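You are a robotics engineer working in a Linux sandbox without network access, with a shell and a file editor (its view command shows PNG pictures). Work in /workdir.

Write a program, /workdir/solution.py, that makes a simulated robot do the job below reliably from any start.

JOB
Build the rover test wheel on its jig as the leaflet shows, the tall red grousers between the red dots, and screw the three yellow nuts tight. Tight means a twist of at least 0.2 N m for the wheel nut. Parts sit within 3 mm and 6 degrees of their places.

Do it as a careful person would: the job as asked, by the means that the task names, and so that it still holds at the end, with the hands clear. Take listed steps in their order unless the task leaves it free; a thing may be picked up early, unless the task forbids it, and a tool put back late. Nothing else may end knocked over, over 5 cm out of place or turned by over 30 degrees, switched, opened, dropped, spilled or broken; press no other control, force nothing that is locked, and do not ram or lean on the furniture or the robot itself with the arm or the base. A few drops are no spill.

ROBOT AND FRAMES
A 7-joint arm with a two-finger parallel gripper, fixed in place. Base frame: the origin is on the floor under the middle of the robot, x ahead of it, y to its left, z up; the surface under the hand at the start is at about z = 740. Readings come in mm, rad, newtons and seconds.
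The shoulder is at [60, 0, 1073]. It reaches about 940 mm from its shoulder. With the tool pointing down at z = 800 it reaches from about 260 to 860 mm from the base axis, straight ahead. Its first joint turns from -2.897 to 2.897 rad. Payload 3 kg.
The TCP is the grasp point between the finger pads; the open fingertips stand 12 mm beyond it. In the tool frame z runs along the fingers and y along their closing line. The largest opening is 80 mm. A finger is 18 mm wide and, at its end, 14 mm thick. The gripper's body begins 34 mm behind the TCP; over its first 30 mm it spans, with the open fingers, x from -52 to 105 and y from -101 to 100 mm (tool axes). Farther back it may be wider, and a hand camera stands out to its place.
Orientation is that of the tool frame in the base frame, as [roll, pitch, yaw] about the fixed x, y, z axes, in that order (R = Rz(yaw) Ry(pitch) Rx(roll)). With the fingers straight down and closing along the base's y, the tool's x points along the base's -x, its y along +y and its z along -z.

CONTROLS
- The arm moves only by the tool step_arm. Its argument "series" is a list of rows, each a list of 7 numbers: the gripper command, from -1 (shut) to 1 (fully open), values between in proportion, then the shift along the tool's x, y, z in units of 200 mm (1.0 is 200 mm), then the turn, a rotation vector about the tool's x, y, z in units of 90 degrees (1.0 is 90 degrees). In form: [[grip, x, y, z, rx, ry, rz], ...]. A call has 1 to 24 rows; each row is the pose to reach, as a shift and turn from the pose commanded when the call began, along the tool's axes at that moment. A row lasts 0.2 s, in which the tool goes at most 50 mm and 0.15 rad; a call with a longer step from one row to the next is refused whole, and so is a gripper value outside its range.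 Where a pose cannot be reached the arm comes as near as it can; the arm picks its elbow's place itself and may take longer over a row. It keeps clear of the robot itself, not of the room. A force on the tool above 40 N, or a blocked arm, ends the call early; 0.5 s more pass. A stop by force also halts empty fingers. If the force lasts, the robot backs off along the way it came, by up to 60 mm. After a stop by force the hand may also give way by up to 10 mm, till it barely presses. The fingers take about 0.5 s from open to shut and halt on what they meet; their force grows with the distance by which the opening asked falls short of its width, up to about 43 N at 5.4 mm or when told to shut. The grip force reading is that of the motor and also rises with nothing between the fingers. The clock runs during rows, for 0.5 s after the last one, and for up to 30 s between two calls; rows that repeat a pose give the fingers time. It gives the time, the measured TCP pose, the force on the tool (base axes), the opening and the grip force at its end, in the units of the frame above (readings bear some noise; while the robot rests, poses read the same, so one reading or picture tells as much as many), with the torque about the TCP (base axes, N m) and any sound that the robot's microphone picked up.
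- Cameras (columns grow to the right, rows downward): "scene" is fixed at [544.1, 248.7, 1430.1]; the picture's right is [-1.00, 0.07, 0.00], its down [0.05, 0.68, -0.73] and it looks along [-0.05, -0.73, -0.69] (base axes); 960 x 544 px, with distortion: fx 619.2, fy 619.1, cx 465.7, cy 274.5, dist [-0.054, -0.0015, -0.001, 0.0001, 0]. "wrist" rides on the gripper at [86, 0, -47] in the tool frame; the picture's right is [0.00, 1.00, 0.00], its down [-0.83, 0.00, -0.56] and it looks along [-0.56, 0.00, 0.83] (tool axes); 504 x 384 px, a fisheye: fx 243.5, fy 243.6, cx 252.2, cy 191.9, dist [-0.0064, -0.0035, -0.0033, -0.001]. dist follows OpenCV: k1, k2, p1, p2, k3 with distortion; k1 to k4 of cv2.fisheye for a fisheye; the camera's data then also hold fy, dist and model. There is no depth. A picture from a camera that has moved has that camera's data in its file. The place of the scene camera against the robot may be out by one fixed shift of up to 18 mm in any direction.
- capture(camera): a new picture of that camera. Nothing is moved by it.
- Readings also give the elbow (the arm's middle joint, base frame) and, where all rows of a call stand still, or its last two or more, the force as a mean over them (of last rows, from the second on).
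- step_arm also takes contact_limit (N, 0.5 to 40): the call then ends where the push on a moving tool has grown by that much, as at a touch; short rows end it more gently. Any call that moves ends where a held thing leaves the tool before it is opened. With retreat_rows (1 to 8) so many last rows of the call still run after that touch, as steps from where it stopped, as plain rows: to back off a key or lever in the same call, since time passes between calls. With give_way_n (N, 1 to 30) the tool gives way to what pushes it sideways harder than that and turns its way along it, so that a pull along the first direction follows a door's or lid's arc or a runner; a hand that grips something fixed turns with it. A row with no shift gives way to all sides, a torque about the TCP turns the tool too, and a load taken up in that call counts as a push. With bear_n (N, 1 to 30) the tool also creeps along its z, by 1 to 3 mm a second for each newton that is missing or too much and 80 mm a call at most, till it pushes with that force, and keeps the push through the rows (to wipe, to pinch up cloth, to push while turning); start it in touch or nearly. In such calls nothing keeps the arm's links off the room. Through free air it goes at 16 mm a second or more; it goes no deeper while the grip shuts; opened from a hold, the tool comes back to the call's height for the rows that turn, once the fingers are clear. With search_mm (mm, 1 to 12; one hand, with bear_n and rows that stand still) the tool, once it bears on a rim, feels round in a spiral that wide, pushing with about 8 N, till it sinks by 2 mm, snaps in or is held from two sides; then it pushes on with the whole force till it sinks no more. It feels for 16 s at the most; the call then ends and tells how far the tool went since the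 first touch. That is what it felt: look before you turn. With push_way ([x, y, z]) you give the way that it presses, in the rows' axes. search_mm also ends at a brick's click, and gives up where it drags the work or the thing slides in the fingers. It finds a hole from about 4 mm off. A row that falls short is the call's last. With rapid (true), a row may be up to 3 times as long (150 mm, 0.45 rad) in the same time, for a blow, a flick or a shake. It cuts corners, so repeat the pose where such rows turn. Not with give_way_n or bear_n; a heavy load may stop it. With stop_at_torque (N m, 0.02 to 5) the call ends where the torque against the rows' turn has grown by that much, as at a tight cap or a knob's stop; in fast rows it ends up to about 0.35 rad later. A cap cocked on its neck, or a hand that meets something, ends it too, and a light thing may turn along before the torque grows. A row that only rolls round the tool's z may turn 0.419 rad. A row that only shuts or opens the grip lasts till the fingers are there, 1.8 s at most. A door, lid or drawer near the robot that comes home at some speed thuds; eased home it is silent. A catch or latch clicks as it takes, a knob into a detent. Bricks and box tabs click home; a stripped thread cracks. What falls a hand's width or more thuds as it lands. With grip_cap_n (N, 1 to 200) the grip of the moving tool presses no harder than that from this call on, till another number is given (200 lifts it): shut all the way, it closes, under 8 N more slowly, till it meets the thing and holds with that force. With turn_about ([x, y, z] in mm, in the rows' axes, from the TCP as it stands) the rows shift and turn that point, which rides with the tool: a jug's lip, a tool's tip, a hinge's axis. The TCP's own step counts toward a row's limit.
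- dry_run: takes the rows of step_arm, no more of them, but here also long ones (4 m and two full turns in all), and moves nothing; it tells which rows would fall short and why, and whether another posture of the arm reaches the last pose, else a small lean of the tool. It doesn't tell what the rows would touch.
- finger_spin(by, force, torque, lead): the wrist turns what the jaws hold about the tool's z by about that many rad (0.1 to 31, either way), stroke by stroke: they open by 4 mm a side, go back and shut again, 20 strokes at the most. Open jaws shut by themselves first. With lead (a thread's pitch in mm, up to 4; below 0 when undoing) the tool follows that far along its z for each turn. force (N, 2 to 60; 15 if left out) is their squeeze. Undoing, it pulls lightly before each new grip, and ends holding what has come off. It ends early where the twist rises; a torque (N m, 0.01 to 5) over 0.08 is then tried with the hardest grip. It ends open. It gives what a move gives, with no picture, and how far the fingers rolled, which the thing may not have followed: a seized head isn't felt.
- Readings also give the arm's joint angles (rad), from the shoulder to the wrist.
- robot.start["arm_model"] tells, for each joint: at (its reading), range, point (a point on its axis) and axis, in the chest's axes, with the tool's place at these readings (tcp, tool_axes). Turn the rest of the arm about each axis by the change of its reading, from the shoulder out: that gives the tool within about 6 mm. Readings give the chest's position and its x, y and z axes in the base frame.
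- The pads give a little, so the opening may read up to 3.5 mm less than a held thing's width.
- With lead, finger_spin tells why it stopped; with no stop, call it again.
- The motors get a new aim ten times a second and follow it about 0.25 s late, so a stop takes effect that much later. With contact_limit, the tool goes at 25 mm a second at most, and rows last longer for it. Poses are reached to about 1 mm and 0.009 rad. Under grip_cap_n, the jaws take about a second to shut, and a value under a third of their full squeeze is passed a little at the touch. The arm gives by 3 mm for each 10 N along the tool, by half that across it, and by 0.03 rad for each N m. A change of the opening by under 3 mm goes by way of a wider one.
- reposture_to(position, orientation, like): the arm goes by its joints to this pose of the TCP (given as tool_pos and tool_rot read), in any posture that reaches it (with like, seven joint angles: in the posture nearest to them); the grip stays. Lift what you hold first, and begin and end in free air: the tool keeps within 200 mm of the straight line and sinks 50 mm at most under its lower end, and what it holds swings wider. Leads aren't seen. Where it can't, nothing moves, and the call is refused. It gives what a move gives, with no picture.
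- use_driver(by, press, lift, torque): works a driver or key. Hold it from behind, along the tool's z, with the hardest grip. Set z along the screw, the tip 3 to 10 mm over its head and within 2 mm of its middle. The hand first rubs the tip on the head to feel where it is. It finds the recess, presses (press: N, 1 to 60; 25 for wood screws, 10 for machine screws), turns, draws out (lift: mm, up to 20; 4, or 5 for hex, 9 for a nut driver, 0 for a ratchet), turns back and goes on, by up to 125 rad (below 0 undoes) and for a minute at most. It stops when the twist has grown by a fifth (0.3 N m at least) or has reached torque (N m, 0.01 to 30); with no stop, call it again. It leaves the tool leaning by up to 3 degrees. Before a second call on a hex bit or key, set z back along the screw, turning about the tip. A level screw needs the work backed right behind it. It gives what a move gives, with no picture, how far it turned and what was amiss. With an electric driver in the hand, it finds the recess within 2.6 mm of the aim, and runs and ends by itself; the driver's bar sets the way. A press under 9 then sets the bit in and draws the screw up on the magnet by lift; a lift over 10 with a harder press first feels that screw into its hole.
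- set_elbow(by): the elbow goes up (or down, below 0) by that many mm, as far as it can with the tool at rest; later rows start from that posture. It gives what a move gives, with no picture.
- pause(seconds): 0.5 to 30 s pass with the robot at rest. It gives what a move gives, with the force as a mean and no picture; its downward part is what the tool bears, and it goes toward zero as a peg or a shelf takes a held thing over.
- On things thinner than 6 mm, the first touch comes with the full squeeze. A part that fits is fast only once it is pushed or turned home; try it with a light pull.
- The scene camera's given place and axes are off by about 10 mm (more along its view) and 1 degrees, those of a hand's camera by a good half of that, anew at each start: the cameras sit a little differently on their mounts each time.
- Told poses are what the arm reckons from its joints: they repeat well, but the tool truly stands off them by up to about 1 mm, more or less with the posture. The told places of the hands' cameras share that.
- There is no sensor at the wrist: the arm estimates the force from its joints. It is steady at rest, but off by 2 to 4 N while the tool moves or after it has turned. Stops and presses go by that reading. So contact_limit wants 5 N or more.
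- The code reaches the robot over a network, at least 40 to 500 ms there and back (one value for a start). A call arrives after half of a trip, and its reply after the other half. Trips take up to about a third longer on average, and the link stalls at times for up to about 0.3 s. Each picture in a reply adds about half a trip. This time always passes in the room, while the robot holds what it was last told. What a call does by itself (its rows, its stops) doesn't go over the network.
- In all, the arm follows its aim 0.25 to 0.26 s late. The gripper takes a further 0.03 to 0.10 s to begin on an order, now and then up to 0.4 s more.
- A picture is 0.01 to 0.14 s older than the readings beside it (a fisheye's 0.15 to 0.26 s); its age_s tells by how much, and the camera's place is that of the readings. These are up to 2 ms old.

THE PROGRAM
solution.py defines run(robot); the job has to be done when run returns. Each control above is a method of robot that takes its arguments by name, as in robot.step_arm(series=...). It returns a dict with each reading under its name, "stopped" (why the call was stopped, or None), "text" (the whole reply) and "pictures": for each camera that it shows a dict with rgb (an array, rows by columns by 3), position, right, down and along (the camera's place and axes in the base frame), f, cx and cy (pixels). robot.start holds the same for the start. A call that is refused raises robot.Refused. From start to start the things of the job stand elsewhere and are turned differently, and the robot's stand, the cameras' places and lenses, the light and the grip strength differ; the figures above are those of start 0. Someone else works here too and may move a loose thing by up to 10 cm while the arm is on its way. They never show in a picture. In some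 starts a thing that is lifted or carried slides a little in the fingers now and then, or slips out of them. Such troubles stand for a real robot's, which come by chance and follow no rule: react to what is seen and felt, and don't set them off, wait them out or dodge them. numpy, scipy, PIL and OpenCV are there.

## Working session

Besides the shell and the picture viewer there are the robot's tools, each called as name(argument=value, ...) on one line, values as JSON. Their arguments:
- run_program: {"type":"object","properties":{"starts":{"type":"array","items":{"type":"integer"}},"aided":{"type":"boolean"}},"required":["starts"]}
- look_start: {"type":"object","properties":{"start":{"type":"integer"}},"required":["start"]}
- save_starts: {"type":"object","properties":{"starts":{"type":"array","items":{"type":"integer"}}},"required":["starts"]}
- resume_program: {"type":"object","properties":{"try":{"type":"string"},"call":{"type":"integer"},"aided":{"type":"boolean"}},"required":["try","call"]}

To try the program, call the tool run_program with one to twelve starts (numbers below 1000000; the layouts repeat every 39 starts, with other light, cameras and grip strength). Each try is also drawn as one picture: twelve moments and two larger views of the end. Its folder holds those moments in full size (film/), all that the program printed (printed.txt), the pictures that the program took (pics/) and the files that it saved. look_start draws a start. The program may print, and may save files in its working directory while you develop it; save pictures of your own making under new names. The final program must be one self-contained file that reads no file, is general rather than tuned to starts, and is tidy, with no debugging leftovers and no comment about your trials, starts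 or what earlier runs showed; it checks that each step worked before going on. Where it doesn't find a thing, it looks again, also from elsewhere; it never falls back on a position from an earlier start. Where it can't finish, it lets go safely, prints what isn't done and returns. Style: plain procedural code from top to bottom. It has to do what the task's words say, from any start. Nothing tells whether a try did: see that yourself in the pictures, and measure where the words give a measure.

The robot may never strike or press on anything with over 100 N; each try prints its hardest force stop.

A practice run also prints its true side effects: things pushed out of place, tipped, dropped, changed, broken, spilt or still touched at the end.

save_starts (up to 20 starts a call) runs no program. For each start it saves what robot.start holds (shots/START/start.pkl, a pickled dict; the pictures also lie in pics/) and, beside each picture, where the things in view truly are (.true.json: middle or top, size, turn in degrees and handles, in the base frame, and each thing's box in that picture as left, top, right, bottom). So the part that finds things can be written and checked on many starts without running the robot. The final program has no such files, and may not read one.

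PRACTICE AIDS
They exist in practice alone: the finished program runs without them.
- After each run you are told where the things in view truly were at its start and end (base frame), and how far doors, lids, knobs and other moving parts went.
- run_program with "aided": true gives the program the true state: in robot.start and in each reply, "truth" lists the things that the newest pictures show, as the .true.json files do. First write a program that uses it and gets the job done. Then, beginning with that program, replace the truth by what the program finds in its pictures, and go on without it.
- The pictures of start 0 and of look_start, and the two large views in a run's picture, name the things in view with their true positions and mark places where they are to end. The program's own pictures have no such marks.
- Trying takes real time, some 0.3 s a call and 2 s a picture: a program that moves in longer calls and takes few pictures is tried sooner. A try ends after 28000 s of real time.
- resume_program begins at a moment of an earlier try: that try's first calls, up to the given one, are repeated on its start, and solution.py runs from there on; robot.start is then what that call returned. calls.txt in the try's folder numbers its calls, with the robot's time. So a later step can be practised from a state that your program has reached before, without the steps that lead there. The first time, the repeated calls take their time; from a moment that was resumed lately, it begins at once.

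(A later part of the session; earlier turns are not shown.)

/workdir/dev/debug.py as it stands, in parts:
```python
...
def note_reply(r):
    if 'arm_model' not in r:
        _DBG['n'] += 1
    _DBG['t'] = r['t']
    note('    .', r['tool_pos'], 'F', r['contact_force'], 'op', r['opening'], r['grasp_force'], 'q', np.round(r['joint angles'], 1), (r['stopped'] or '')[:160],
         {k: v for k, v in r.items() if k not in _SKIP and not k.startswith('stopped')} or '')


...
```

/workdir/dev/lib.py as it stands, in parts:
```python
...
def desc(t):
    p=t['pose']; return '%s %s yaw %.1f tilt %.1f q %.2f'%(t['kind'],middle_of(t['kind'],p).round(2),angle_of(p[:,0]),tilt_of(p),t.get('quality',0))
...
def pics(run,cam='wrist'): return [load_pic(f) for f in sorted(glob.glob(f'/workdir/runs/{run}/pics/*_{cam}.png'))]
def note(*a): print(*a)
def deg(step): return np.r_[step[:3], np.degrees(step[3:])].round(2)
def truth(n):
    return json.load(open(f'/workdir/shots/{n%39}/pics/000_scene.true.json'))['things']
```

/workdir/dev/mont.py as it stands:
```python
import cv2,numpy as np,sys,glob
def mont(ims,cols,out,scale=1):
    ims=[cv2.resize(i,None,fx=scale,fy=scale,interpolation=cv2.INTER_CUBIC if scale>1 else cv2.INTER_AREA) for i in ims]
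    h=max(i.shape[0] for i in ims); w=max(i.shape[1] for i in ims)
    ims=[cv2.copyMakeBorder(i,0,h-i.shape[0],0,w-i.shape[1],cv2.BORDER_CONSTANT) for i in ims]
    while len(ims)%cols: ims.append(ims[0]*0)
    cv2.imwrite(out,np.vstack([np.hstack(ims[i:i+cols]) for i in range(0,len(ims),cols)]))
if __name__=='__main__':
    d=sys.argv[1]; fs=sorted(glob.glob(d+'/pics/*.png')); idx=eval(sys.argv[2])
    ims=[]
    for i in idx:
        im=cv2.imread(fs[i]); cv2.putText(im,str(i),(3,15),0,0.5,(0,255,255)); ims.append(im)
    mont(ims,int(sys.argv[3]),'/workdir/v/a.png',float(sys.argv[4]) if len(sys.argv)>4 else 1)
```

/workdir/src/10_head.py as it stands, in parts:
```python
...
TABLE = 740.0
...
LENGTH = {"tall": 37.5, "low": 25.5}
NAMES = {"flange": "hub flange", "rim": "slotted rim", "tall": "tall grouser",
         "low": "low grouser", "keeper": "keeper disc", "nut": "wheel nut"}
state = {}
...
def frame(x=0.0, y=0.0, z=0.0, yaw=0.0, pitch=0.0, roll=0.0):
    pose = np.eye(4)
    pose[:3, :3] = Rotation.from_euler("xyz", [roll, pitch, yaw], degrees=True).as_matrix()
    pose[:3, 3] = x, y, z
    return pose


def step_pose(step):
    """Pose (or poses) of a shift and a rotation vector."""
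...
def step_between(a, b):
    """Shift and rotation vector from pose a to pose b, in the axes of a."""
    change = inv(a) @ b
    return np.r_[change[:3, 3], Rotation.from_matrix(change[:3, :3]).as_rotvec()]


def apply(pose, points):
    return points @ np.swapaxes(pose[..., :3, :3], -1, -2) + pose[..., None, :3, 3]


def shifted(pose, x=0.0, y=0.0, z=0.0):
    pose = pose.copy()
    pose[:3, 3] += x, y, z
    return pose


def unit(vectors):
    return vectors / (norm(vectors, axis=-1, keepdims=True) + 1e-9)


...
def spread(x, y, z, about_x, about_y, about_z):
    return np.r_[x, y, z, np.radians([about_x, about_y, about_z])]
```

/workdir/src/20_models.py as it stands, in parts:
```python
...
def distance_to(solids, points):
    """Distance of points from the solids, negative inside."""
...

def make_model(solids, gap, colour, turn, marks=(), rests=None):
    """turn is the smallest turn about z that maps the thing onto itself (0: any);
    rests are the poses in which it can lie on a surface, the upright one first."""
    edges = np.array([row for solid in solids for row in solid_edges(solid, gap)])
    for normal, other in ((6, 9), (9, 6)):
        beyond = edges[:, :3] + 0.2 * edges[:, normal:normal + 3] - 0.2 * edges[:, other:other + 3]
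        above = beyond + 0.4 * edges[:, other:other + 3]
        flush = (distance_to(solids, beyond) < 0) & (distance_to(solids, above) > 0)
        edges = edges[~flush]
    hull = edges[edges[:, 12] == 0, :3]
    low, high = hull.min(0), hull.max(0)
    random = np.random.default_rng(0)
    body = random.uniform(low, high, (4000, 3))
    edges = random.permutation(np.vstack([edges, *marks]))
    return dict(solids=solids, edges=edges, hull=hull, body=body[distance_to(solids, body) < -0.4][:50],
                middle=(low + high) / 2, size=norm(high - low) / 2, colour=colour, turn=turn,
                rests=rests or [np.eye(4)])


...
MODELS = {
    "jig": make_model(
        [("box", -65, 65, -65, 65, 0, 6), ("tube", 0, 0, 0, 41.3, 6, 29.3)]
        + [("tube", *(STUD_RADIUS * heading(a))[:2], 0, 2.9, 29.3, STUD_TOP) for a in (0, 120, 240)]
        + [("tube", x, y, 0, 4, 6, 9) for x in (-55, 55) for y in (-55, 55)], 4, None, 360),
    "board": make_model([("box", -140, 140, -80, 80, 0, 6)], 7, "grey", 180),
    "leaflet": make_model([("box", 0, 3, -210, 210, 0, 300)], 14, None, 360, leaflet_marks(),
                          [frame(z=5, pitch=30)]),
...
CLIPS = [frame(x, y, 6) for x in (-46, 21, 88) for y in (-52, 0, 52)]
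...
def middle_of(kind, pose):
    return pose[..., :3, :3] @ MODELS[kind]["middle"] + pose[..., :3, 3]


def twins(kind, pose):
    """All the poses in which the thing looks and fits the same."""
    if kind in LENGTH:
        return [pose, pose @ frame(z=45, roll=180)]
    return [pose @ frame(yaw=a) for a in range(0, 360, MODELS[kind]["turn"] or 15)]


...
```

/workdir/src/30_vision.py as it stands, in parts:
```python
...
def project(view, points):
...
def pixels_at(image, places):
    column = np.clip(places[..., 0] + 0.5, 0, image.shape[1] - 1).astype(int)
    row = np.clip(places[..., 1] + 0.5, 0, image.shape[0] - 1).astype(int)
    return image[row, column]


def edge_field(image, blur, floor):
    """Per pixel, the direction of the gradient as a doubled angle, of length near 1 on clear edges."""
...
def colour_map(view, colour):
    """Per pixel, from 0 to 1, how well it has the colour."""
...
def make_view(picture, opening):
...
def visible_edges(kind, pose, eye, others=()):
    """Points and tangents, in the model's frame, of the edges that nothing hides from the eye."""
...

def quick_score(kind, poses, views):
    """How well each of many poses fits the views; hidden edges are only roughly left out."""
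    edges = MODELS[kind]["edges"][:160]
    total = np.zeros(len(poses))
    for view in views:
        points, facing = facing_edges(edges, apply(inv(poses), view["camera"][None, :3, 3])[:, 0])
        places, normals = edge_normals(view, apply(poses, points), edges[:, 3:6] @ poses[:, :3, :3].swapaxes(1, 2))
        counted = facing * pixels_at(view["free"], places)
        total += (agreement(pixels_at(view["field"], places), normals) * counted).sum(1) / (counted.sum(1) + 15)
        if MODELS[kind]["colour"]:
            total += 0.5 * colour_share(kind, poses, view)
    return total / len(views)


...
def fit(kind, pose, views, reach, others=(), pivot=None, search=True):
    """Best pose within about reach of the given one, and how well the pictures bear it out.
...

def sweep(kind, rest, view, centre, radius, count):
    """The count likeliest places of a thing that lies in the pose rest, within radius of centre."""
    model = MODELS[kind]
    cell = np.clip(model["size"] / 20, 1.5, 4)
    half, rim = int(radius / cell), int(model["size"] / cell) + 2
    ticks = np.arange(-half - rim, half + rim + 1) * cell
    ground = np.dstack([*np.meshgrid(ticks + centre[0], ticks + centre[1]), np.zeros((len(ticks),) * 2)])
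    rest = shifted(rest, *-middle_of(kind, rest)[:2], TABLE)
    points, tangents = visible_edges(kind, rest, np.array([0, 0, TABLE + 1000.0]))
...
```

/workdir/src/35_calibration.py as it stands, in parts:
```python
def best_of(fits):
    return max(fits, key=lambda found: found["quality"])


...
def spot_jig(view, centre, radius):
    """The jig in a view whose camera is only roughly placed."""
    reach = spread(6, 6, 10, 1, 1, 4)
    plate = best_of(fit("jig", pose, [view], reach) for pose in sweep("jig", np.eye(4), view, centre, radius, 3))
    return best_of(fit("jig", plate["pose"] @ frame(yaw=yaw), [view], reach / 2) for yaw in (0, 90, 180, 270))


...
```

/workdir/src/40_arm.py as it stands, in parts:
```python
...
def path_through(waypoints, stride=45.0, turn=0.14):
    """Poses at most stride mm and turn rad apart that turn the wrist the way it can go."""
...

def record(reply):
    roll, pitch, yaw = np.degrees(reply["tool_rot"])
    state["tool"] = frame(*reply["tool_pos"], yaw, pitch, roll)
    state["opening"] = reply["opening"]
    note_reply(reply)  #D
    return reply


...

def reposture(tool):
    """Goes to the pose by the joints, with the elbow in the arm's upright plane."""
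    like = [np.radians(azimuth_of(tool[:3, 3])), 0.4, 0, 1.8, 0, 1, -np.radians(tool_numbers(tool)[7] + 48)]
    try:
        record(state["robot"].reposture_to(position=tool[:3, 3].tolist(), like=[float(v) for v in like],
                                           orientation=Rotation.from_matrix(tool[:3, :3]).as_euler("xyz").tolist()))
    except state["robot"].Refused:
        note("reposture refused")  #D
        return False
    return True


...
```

View /workdir/v/a.png

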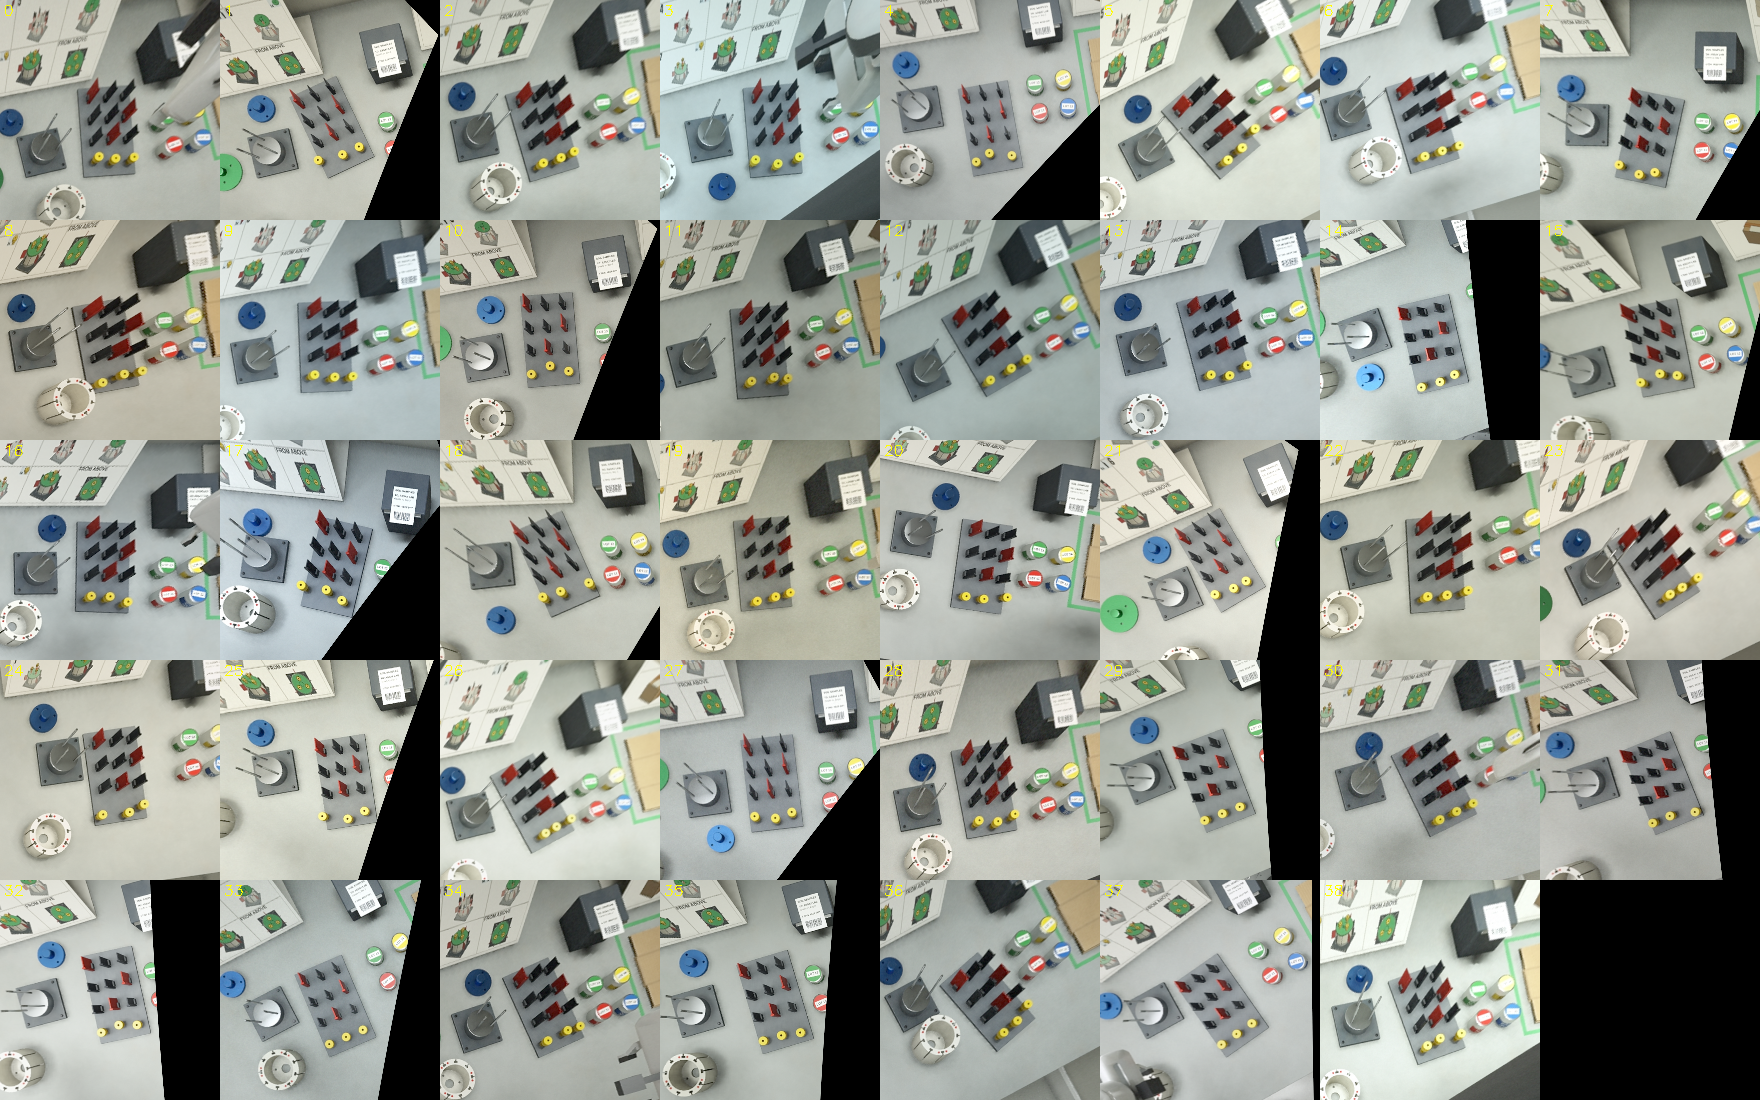

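```bash
cd /workdir && python3 - <<'E'
import re
p='src/30_vision.py'; s=open(p).read()
a=s.index('def sweep(')
s=s[:a]+'''def sweep(kind, rest, views, centre, radius, count):
    """The count likeliest places of a thing that lies in the pose rest, within radius of centre."""
    model = MODELS[kind]
    cell = np.clip(model["size"] / 20, 1.5, 4)
    half, border = int(radius / cell), int(model["size"] / cell) + 2
    ticks = np.arange(-half - border, half + border + 1) * cell
    ground = np.dstack([*np.meshgrid(ticks + centre[0], ticks + centre[1]), np.zeros((len(ticks),) * 2)])
    rest = shifted(rest, *-middle_of(kind, rest)[:2], TABLE)
    points, tangents = visible_edges(kind, rest, np.array([0, 0, TABLE + 1000.0]))
    points, tangents = apply(rest, points), tangents @ rest[:3, :3].T
    level = abs(tangents[:, 2]) < 0.9
    points, normals = points[level][:90], unit(tangents[level][:90, [1, 0, 2]] * [-1, 1, 0])
    body = apply(rest, model["body"][:25])
    heights = np.round(points[:, 2] / (2 * cell))
    fields = {height: cv2.split(from_above(views, ground + [0, 0, points[heights == height, 2].mean()]))
              for height in set(heights)}
    if model["colour"]:
        tint = from_above(views, ground + [0, 0, body[:, 2].mean()], model["colour"])[..., 0]

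    def window(image, point):
        column, row = np.round(point[:2] / cell).astype(int) + border
        return image[row:row + 2 * half + 1, column:column + 2 * half + 1]

    best = np.full((2 * half + 1,) * 2, -1, np.float32)
    best_yaw = np.zeros_like(best)
    turn = max(model["turn"], 1) if abs(rest[2, 2]) > 0.99 else 360
    for yaw in np.arange(0, turn, np.degrees(2 * cell / model["size"])):
        turned = frame(yaw=yaw)
        score = np.zeros_like(best)
        for point, (nx, ny, _), height in zip(apply(turned, points), apply(turned, normals), heights):
            for part, share in zip(fields[height], (nx * nx - ny * ny, 2 * nx * ny)):
                cv2.scaleAdd(window(part, point), share / len(points), score, score)
        for point in apply(turned, body) if model["colour"] else ():
            cv2.scaleAdd(window(tint, point), 0.6 / len(body), score, score)
        best_yaw[score > best] = yaw
        best = np.maximum(best, score)
    poses = []
    for _ in range(count):
        row, column = np.unravel_index(best.argmax(), best.shape)
        poses.append(frame(*ground[row + border, column + border], yaw=best_yaw[row, column]) @ rest)
        cv2.circle(best, (int(column), int(row)), int(min(20, 0.7 * model["size"]) / cell), -1, -1)
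    return poses
'''
s=s.replace('def sweep(','''def from_above(views, ground, colour=None):
    """The edge field (or a colour's map) on a level grid of points, as a mean over the views."""
    total, seen = 0, 0.5
    for view in views:
        places = cv2.resize(project(view, cv2.resize(ground, (150, 150))).astype(np.float32), ground.shape[:2])
        free = cv2.remap(view["free"], places, None, cv2.INTER_NEAREST)[..., None]
        if colour:
            layer = cv2.remap(colour_map(view, colour), places, None, cv2.INTER_LINEAR)[..., None]
        else:
            layer = edge_field(cv2.remap(view["image"], places, None, cv2.INTER_LINEAR), 0.9, 4.0)
        total, seen = total + layer * free, seen + free
    return total / seen


def sweep(''')
open(p,'w').write(s)
p='src/35_calibration.py'; s=open(p).read()
s=s.replace('sweep("jig", np.eye(4), view, centre','sweep("jig", np.eye(4), [view], centre')
open(p,'w').write(s)
E
cat > dev/t12.py <<'E'
from lib import *
C=pickle.load(open('cal.pkl','rb'))
def views_of(kind,pose,views,count=3):
    body=apply(pose,MODELS[kind]['body'])
    seeing=[v for v in views if pixels_at(v['free'],project(v,body)).mean()>0.5]
    return sorted(seeing,key=lambda v:norm(v['camera'][:3,3]-body.mean(0)))[:count]
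N={v:k for k,v in NAMES.items()}; N['parts board']='board'
for run,(sh,m,J) in list(C.items())[int(sys.argv[1])::2]:
    n=int(run.split('start')[1]); state.update(camera_shift=sh,mount=m)
    V=[make_view(p,80) for p in pics(run)[1:8]]
    things=[dict(kind='jig',pose=J)]
    T=truth(n); print(run)
    for kind,cnt,z in (('leaflet',1,0),('board',1,0),('rim',1,0),('keeper',1,0),('flange',1,0),('nut',3,6),('tall',3,6),('low',6,6)):
        t0=time.time()
        seeds=sweep(kind,shifted(MODELS[kind]['rests'][0],z=z),V,J[:3,3],380,cnt+2)
        t1=time.time()
        F=[fit(kind,p,views_of(kind,p,V),spread(4,4,.3,.1,.1,10 if z else 4),things) for p in seeds if views_of(kind,p,V)]
        things+=sorted(F,key=lambda f:-f['quality'])[:cnt]
        e=[min([norm(middle_of(kind,f['pose'])[:2]-t['centre'][:2]) for t in T if N.get(t['name'])==kind] or [-1]) for f in F]
        x=''
        if kind in('leaflet','board') and F: x=deg(step_between(J,F[0]['pose']@inv(MODELS[kind]['rests'][0])))[[0,1,5]]
        if kind in('rim','keeper','flange'):
            p=best_of(F)['pose']; x=[round(float(fit(kind,p@frame(yaw=a),views_of(kind,p,V),spread(1,1,.3,.1,.1,20),things[:-1])['quality']),2) for a in (0,40,80)]
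        print('  ',kind,' '.join('%.2f'%f['quality']+('/%.0f'%x if x>3 else '') for f,x in zip(F,e)),'%.1fs'%(t1-t0),x)
E
cd dev; (python3 t12.py 0 > /tmp/a.txt & python3 t12.py 1 > /tmp/b.txt; wait); cat /tmp/a.txt /tmp/b.txt | grep -E "start|leaflet|rim|low"; cat /tmp/a.txt /tmp/b.txt | grep -E "keeper|flange|nut|tall|board" | sort | cut -c1-90
```

```text
010_start0
   leaflet 0.58 0.36 0.38 2.3s [199.93   5.7   -2.84]
   rim 0.54 0.13/317 0.11/23 0.1s [0.46, 0.53, 0.65]
   low 0.42 0.56 0.48 0.46 0.17/285 0.19/218 0.15/274 0.28/180 0.8s 
010_start2
   leaflet 0.60 0.37 0.39 2.4s [205.28  -2.18   0.06]
   rim 0.53 0.10/305 0.14/16 0.1s [0.46, 0.45, 0.68]
   low 0.45 0.40 0.16/224 0.19/228 0.40 0.40 0.34/261 0.28/273 0.8s 
010_start5
   leaflet  2.5s 
   rim 0.45 0.12/316 0.10/30 0.2s [0.63, 0.44, 0.44]
   low 0.45 0.46 0.51 0.39/301 0.48 0.13/387 0.27/309 0.47 0.8s 
010_start12
   leaflet 0.68 0.40 0.42 2.4s [210.13 -70.07   0.64]
   rim 0.56 0.10/336 0.09/244 0.1s [0.52, 0.49, 0.51]
   low 0.50 0.29/301 0.27/177 0.51 0.47 0.18/390 0.54 0.21/397 0.8s 
010_start20
   leaflet 0.71 0.40 0.40 2.3s [212.61 -31.11  -1.92]
   rim 0.57 0.09/191 0.11/341 0.2s [0.52, 0.53, 0.72]
   low 0.48 0.18/275 0.47 0.55/3 0.20/259 0.22/175 0.21/271 0.43 0.7s 
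013_start33
   leaflet  2.4s 
   rim 0.60 0.14/313 0.17/18 0.1s [0.6, 0.54, 0.8]
   low 0.56 0.54 0.49 0.53 0.26/229 0.26/127 0.17/222 0.57 0.8s 
017_start32
   leaflet 0.59 0.42 0.38 2.2s [204.47 -29.21   1.91]
   rim 0.48 0.11/365 0.10/208 0.1s [0.44, 0.44, 0.62]
   low 0.53 0.29/250 0.33/264 0.32/245 0.48 0.44 0.37/273 0.50 0.7s 
010_start1
   leaflet 0.64 0.41 0.46 2.3s [206.31   1.07  -0.04]
   rim 0.55 0.13/419 0.25/19 0.1s [0.55, 0.52, 0.52]
   low 0.57 0.56 0.60 0.54 0.49/399 0.59 0.47/403 0.21/382 0.8s 
010_start3
   leaflet 0.70 0.45 2.4s [177.4  -69.75   4.14]
   rim 0.55 0.09/213 0.18/21 0.1s [0.48, 0.68, 0.49]
   low 0.65 0.32/281 0.37/279 0.53 0.53 0.57 0.17/383 0.20/372 0.8s 
010_start8
   leaflet 0.60 0.43 0.28 2.3s [215.81   3.57   0.12]
   rim 0.49 0.09/324 0.08/194 0.1s [0.44, 0.62, 0.45]
   low 0.49 0.30/3 0.45 0.45 0.54 0.15/214 0.17/221 0.49 0.8s 
010_start15
   leaflet 0.68 0.43 0.47 2.6s [202.34 -17.22   0.08]
   rim 0.56 0.12/297 0.18/18 0.2s [0.48, 0.55, 0.69]
   low 0.42 0.44 0.50 0.57 0.17/326 0.52 0.37/247 0.31/230 0.7s 
010_start26
   leaflet 0.46 0.34 2.3s [199.76  13.28  -0.75]
   rim 0.44 0.20/336 0.11/229 0.1s [0.49, 0.46, 0.62]
   low 0.56 0.48 0.47 0.51 0.47 0.11/340 0.51 0.17/218 0.7s 
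017_start14
   leaflet 0.62 0.39 0.40 2.3s [214.57   0.51   0.32]
   rim 0.54 0.12/162 0.15/26 0.1s [0.54, 0.49, 0.68]
   low 0.31/262 0.52 0.51 0.14/340 0.43 0.56 0.16/356 0.27/270 0.8s 
   board 0.64 0.43 0.28 0.2s [ -25.86 -209.72    4.78]
   board 0.67 0.30 0.41 0.2s [  -6.35 -205.82   14.1 ]
   board 0.67 0.53 0.50 0.2s [ -28.65 -226.15    1.38]
   board 0.69 0.46 0.36 0.2s [ -22.21 -210.51   13.55]
   board 0.69 0.46 0.48 0.2s [   1.26 -213.96    5.97]
   board 0.70 0.50 0.40 0.2s [  19.19 -212.06  170.45]
   board 0.71 0.50 0.51 0.2s [  10.5  -227.71   -5.03]
   board 0.71 0.51 0.37 0.2s [ -67.75 -227.21    1.13]
   board 0.73 0.38/52 0.47/18 0.2s [ -13.51 -197.64   -5.64]
   board 0.73 0.56 0.41 0.2s [ -99.6  -187.66   -6.87]
   board 0.75 0.55 0.54 0.2s [  37.46 -196.14   11.65]
   board 0.78 0.55 0.60 0.2s [ -71.42 -188.19   -4.58]
   board 0.78 0.58 0.51 0.2s [ -35.66 -233.07   -2.55]
   flange 0.72 0.16/14 0.10/14 0.3s [0.73, 0.55, 0.55]
   flange 0.73 0.15/11 0.08/10 0.2s [0.74, 0.56, 0.55]
   flange 0.74 0.13/13 0.07/27 0.3s [0.76, 0.58, 0.54]
   flange 0.77 0.11/11 0.15/10 0.2s [0.77, 0.56, 0.59]
   flange 0.77 0.14/8 0.09/11 0.3s [0.78, 0.57, 0.58]
   flange 0.79 0.12/16 0.31/4 0.2s [0.8, 0.63, 0.62]
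   flange 0.80 0.23/10 0.16/10 0.3s [0.81, 0.58, 0.59]
   flange 0.81 0.25/11 0.13/9 0.2s [0.81, 0.59, 0.59]
   flange 0.82 0.15/12 0.14/9 0.3s [0.83, 0.6, 0.6]
   flange 0.84 0.16/11 0.21/9 0.3s [0.84, 0.6, 0.6]
   flange 0.84 0.20/7 0.13/12 0.3s [0.84, 0.6, 0.6]
   flange 0.85 0.18/13 0.19/14 0.2s [0.85, 0.61, 0.61]
   flange 0.85 0.20/13 0.15/15 0.2s [0.85, 0.6, 0.62]
   keeper 0.66 0.17/9 0.55 0.2s [0.67, 0.57, 0.57]
   keeper 0.71 0.59 0.61 0.2s [0.72, 0.61, 0.61]
   keeper 0.74 0.48/4 0.58 0.2s [0.75, 0.61, 0.6]
   keeper 0.75 0.42/5 0.63 0.2s [0.75, 0.69, 0.65]
   keeper 0.76 0.19/10 0.23/5 0.2s [0.76, 0.65, 0.64]
   keeper 0.76 0.21/7 0.15/16 0.2s [0.76, 0.61, 0.62]
   keeper 0.77 0.20/9 0.22/7 0.2s [0.77, 0.64, 0.63]
   keeper 0.78 0.16/13 0.07/24 0.2s [0.78, 0.63, 0.65]
   keeper 0.79 0.19/8 0.26/5 0.2s [0.79, 0.66, 0.65]
   keeper 0.80 0.24/8 0.67 0.2s [0.81, 0.67, 0.68]
   keeper 0.81 0.59 0.65 0.2s [0.81, 0.67, 0.67]
   keeper 0.84 0.25/7 0.57 0.2s [0.85, 0.68, 0.68]
   keeper 0.85 0.18/9 0.16/17 0.2s [0.85, 0.67, 0.68]
   nut 0.50 0.48 0.55 0.16/224 0.18/218 0.4s 
   nut 0.53 0.49 0.51 0.19/244 0.19/240 0.5s 
   nut 0.56 0.52 0.55 0.16/222 0.16/223 0.5s 
   nut 0.56 0.53 0.56 0.13/258 0.14/284 0.5s 
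   nut 0.57 0.54 0.54 0.16/10 0.09/9 0.5s 
   nut 0.58 0.51 0.53 0.16/5 0.07/406 0.4s 
   nut 0.59 0.55 0.55 0.08/282 0.12/271 0.5s 
   nut 0.59 0.58 0.59 0.17/9 0.07/18 0.5s 
   nut 0.61 0.65 0.63 0.15/8 0.13/7 0.4s 
   nut 0.64 0.56 0.59 0.12/8 0.00/397 0.4s 
   nut 0.64 0.72 0.66 0.07/538 0.00/421 0.5s 
   nut 0.70 0.70 0.64 0.06/339 0.07/328 0.5s 
   nut 0.73 0.70 0.65 0.13/243 0.15/231 0.5s 
   tall 0.41 0.47 0.48 0.06/548 0.08/533 0.9s 
   tall 0.47 0.44 0.41 0.09/156 0.07/587 0.9s 
   tall 0.48 0.42 0.49 0.11/564 0.09/175 0.9s 
   tall 0.49 0.50 0.42 0.16/152 0.13/527 0.8s 
   tall 0.50 0.48 0.49 0.15/546 0.15/549 0.8s 
   tall 0.50 0.49 0.50 0.08/507 0.10/522 0.9s 
   tall 0.51 0.50 0.52 0.06/582 0.06/559 0.8s 
   tall 0.51 0.51 0.47 0.06/495 0.07/495 0.9s 
   tall 0.54 0.62 0.51 0.06/492 0.09/497 0.8s 
   tall 0.57 0.49 0.55 0.10/555 0.14/564 0.8s 
   tall 0.60 0.60 0.56 0.17/531 0.14/538 0.8s 
   tall 0.62 0.55 0.59 0.11/529 0.12/165 0.9s 
   tall 0.62 0.60 0.64 0.11/481 0.10/482 1.0s 
```

```bash
cd /workdir && python3 - <<'E'
def sub(p,a,b):
    s=open(p).read(); assert s.count(a)==1,(p,a,s.count(a)); open(p,'w').write(s.replace(a,b))
open('dev/ed.py','w').write('''def sub(p,a,b):
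    p='/workdir/src/'+p if '/' not in p else p
    s=open(p).read(); assert s.count(a)==1,(p,a,s.count(a)); open(p,'w').write(s.replace(a,b))
''')
sub('src/10_head.py','NAMES = {','COUNT = {"flange": 1, "rim": 1, "tall": 3, "low": 6, "keeper": 1, "nut": 3}     # in the leaflet\'s order\nNAMES = {')
sub('src/20_models.py','def make_model(','''def skin_of(solids, gap):
    """Points at most gap apart all over the solids' surfaces."""
    points = []
    for shape, a, b, c, d, low, high in solids:
        spans = [(a, b), (c, d), (low, high)] if shape == "box" else [(c, d), (0, 2 * np.pi * d), (low, high)]
        u, v, z = np.meshgrid(*[np.linspace(first, last, int((last - first) / gap) + 2) for first, last in spans])
        if shape == "tube":
            u, v = a + u * np.cos(v / d), b + u * np.sin(v / d)
        outside = np.ones(z.shape, bool)
        outside[1:-1, 1:-1, 1:-1] = False
        points.append(np.column_stack([u[outside], v[outside], z[outside]]))
    return np.vstack(points)


def make_model(''')
sub('src/20_models.py','''    return dict(solids=solids, edges=edges, hull=hull, body=body[distance_to(solids, body) < -0.4][:50],
                middle=(low + high) / 2, size=norm(high - low) / 2, colour=colour, turn=turn,
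                rests=rests or [np.eye(4)])''','''    return dict(solids=solids, edges=edges, marks=marks, hull=hull, skin=skin_of(solids, 1.8),
                body=body[distance_to(solids, body) < -0.4][:50], middle=(low + high) / 2,
                size=norm(high - low) / 2, colour=colour, turn=turn, rests=rests or [np.eye(4)])''')
sub('src/20_models.py','''    "leaflet": make''','''    "clip": make_model([("box", 6.5, 22, -5.5, 5.5, 0, 10)], 4, None, 360),
    "leaflet": make''')
sub('src/30_vision.py','''def quick_score(kind, poses, views):
    """How well each of many poses fits the views; hidden edges are only roughly left out."""
    edges = MODELS[kind]["edges"][:160]
''','''def quick_score(kind, poses, views, marks_only=False):
    """How well each of many poses fits the views; hidden edges are only roughly left out."""
    edges = np.vstack(MODELS[kind]["marks"]) if marks_only else MODELS[kind]["edges"][:160]
''')
p='src/40_arm.py'
s=open(p).read()
a=s.index('def record('); b=s.index('def reposture(')
s=s[:a]+'''def record(reply, aim=None):
    """Keeps the readings, and the pose that the arm is told to hold, from which the next rows count."""
    roll, pitch, yaw = np.degrees(reply["tool_rot"])
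    tool = frame(*reply["tool_pos"], yaw, pitch, roll)
    on_course = aim is not None and not reply["stopped"] and is_near(tool, aim, 3, 0.8)
    state.update(tool=tool, aim=(aim if on_course else tool).copy(), opening=reply["opening"])
    note_reply(reply)  #D
    return reply


def send(steps, **options):
    """One row for each step (a shift and a rotation vector from the present pose)."""
    rows = [[float(v) for v in (state["grip"] / 40 - 1, *step[:3] / 200, *step[3:] / (np.pi / 2))] for step in steps]
    return record(state["robot"].step_arm(series=rows, **options), state["aim"] @ step_pose(steps[-1]))


def move(*waypoints, stride=45.0, turn=0.14, rest=0, **options):
    """Goes through the waypoints and stays for rest rows. Tells whether nothing stopped it."""
    poses = path_through([state["aim"], *waypoints], stride, turn)
    poses += poses[-1:] * rest
    start = state["aim"]
    for first in range(0, len(poses), 22):
        batch = poses[first:first + 22]
        reply = send([step_between(start, pose) for pose in batch], **options)
        start = batch[-1]
        if reply["stopped"] or not is_near(state["tool"], start, 8, 3):
            return False
    return True


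def ease_to(tool, limit):
    """A slow move that makes up for the arm's lag and ends at a touch. Tells whether it got there."""
    state["aim"][:3, 3] = state["tool"][:3, 3]
    return move(tool, stride=5, rest=1, contact_limit=limit)


'''+s[b:]
open(p,'w').write(s)
sub('src/10_head.py','def apply(','''def is_near(a, b, distance, angle):
    step = step_between(a, b)
    return norm(step[:3]) < distance and np.degrees(norm(step[3:])) < angle


def apply(''')
E
cat > src/50_stock.py <<'E'
# ---------------------------------------------------------------- finding the things
# state["things"] lists all that is known, each as a dict with kind, pose and,
# once it is part of the wheel, placed.

FOUND = 0.3                 # the least quality of a fit that counts as seeing the thing


def things_of(kind):
    return [thing for thing in state["things"] if thing["kind"] == kind]


def all_but(thing):
    return [other for other in state["things"] if other is not thing]


def views_of(kind, pose, views):
    """The three nearest of the views that show the place."""
    body = apply(pose, MODELS[kind]["body"])
    shares = [pixels_at(view["free"], project(view, body)).mean() for view in views]
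    showing = [view for view, share in zip(views, shares) if share >= 0.7 * max(shares)]
    return sorted(showing, key=lambda view: norm(view["camera"][:3, 3] - body.mean(0)))[:3]


def fit_resting(kind, pose, views, others):
    """Fits a thing that rests near the given pose, and finds how its holes and dots are turned."""
    views = views_of(kind, pose, views)
    reach = spread(4, 4, 0.3, 0.1, 0.1, min(300 / MODELS[kind]["size"], 12))
    found = fit(kind, pose, views, reach, others)
    if MODELS[kind]["turn"] == 120:
        poses = np.array([found["pose"] @ frame(yaw=yaw) for yaw in range(-60, 60)])
        found = fit(kind, poses[quick_score(kind, poses, views, marks_only=True).argmax()], views, reach, others, search=False)
    return found


def overlaps(thing, other):
    body = apply(inv(other["pose"]) @ thing["pose"], MODELS[thing["kind"]]["body"])
    return other["kind"] != "clip" and (distance_to(MODELS[other["kind"]]["solids"], body) < 0).mean() > 0.25


def add_best(fits, count):
    """Takes up to count of the fits into the known things."""
    for found in sorted(fits, key=lambda found: -found["quality"]):
        if count and found["quality"] > FOUND and not any(overlaps(found, other) for other in state["things"]):
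            state["things"].append(dict(kind=found["kind"], pose=found["pose"], placed=False))
            count -= 1
            note("found", desc(found))  #D


def search(kind, views, centre, radius):
    """Looks for the missing things of a kind, upright on the table or on the board."""
    missing = COUNT.get(kind, 1) - len(things_of(kind))
    if missing:
        poses = [pose for height in (0, 6) for pose in
                 sweep(kind, shifted(MODELS[kind]["rests"][0], z=height), views, centre, radius, missing + 1)]
        add_best([fit_resting(kind, pose, views, state["things"]) for pose in poses], missing)


def search_clips(views):
    """Looks for grousers in the clips of the parts board."""
    for board in things_of("board"):
        ways = [pose @ np.array(CLIPS) for pose in twins("board", board["pose"])]
        clips = max(ways, key=lambda poses: sum(quick_score(kind, poses, views).sum() for kind in LENGTH))
        state["things"] += [dict(kind="clip", pose=pose, placed=False) for pose in clips]
        fits = [best_of(fit_resting(kind, pose, views, state["things"]) for kind in LENGTH) for pose in clips]
        for kind in LENGTH:
            add_best([found for found in fits if found["kind"] == kind], COUNT[kind])


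def take_stock(views):
    centre = things_of("jig")[0]["pose"][:3, 3]
    for kind in ("leaflet", "rim", "keeper", "flange"):
        search(kind, views, centre, 400)
    search_clips(views)
    for kind in ("nut", "tall", "low"):
        search(kind, views, centre, 400)
E
cat > dev/t14.py <<'E'
from lib import *
import lib
C=pickle.load(open('cal.pkl','rb'))
N={v:k for k,v in NAMES.items()}
for run,(sh,m,J) in list(C.items())[int(sys.argv[1])::2]:
    n=int(run.split('start')[1]); state.update(camera_shift=sh,mount=m)
    V=[make_view(p,80) for p in pics(run)[1:8]]
    state['things']=[dict(kind='jig',pose=J,placed=True)]
    L=[]; lib.note=lambda *a: L.append(a[1].split()[0][:2]+a[1][-3:])
    t0=time.time()
    search('board',V[:5],J[:3,3],400); take_stock(V)
    T=truth(n)
    e=[min([norm(middle_of(f['kind'],f['pose'])-t['centre']) for t in T if N.get(t['name'])==f['kind']] or [-1]) for f in state['things'] if f['kind'] in COUNT]
    print(run,'%.0fs'%(time.time()-t0),len(e),'max err %.1f'%max(e),' '.join(L))
    pickle.dump(state['things'],open(f'/tmp/things{n}.pkl','wb'))
E
cd dev; (python3 t14.py 0 > /tmp/a.txt & python3 t14.py 1 > /tmp/b.txt; wait); cat /tmp/a.txt /tmp/b.txt
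```

```text
010_start0 20s 15 max err 2.0 bo.46 le.58 ri.65 ke.78 fl.74 ta.49 ta.48 ta.41 lo.56 lo.53 lo.51 lo.47 lo.44 lo.42 nu.56 nu.55 nu.53
010_start2 20s 15 max err 2.0 bo.46 le.61 ri.66 ke.77 fl.74 ta.49 ta.45 ta.43 lo.48 lo.48 lo.44 lo.40 lo.38 lo.37 nu.52 nu.51 nu.49
010_start5 21s 15 max err 1.7 bo.61 le.61 ri.63 ke.76 fl.78 ta.52 ta.51 ta.48 lo.51 lo.51 lo.48 lo.48 lo.45 lo.45 nu.58 nu.54 nu.54
010_start12 20s 15 max err 2.6 bo.67 le.68 ri.61 ke.74 fl.81 ta.50 ta.48 ta.43 lo.55 lo.54 lo.54 lo.51 lo.51 lo.48 nu.55 nu.51 nu.48
010_start20 21s 15 max err 3.6 bo.71 le.65 ri.72 ke.75 fl.75 ta.51 ta.50 ta.49 lo.55 lo.50 lo.49 lo.49 lo.47 lo.45 nu.54 nu.53 nu.50
013_start33 22s 15 max err 2.4 bo.72 le.73 ri.79 ke.81 fl.81 ta.62 ta.60 ta.56 lo.61 lo.56 lo.56 lo.56 lo.54 lo.54 nu.76 nu.66 nu.62
017_start32 20s 15 max err 1.5 bo.66 le.60 ri.58 ke.76 fl.73 ta.54 ta.53 ta.51 lo.57 lo.56 lo.51 lo.50 lo.50 lo.44 nu.65 nu.58 nu.55
010_start1 21s 15 max err 0.8 bo.72 le.66 ri.61 ke.85 fl.84 ta.65 ta.62 ta.59 lo.62 lo.59 lo.59 lo.59 lo.55 lo.55 nu.74 nu.69 nu.65
010_start3 21s 15 max err 1.3 bo.67 le.70 ri.68 ke.85 fl.85 ta.62 ta.61 ta.57 lo.66 lo.59 lo.59 lo.56 lo.56 lo.55 nu.71 nu.70 nu.64
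010_start8 21s 15 max err 1.7 bo.42 le.60 ri.60 ke.67 fl.71 ta.48 ta.48 ta.43 lo.55 lo.53 lo.51 lo.50 lo.46 lo.45 nu.59 nu.55 nu.53
010_start15 21s 15 max err 1.7 bo.51 le.68 ri.68 ke.72 fl.80 ta.58 ta.56 ta.51 lo.57 lo.56 lo.53 lo.50 lo.44 lo.44 nu.54 nu.54 nu.52
010_start26 21s 15 max err 2.4 bo.68 le.56 ri.62 ke.81 fl.85 ta.64 ta.55 ta.52 lo.59 lo.53 lo.53 lo.49 lo.48 lo.48 nu.65 nu.63 nu.61
017_start14 22s 15 max err 1.8 bo.46 le.62 ri.68 ke.75 fl.83 ta.52 ta.52 ta.50 lo.53 lo.53 lo.53 lo.48 lo.47 lo.46 nu.60 nu.59 nu.58
```

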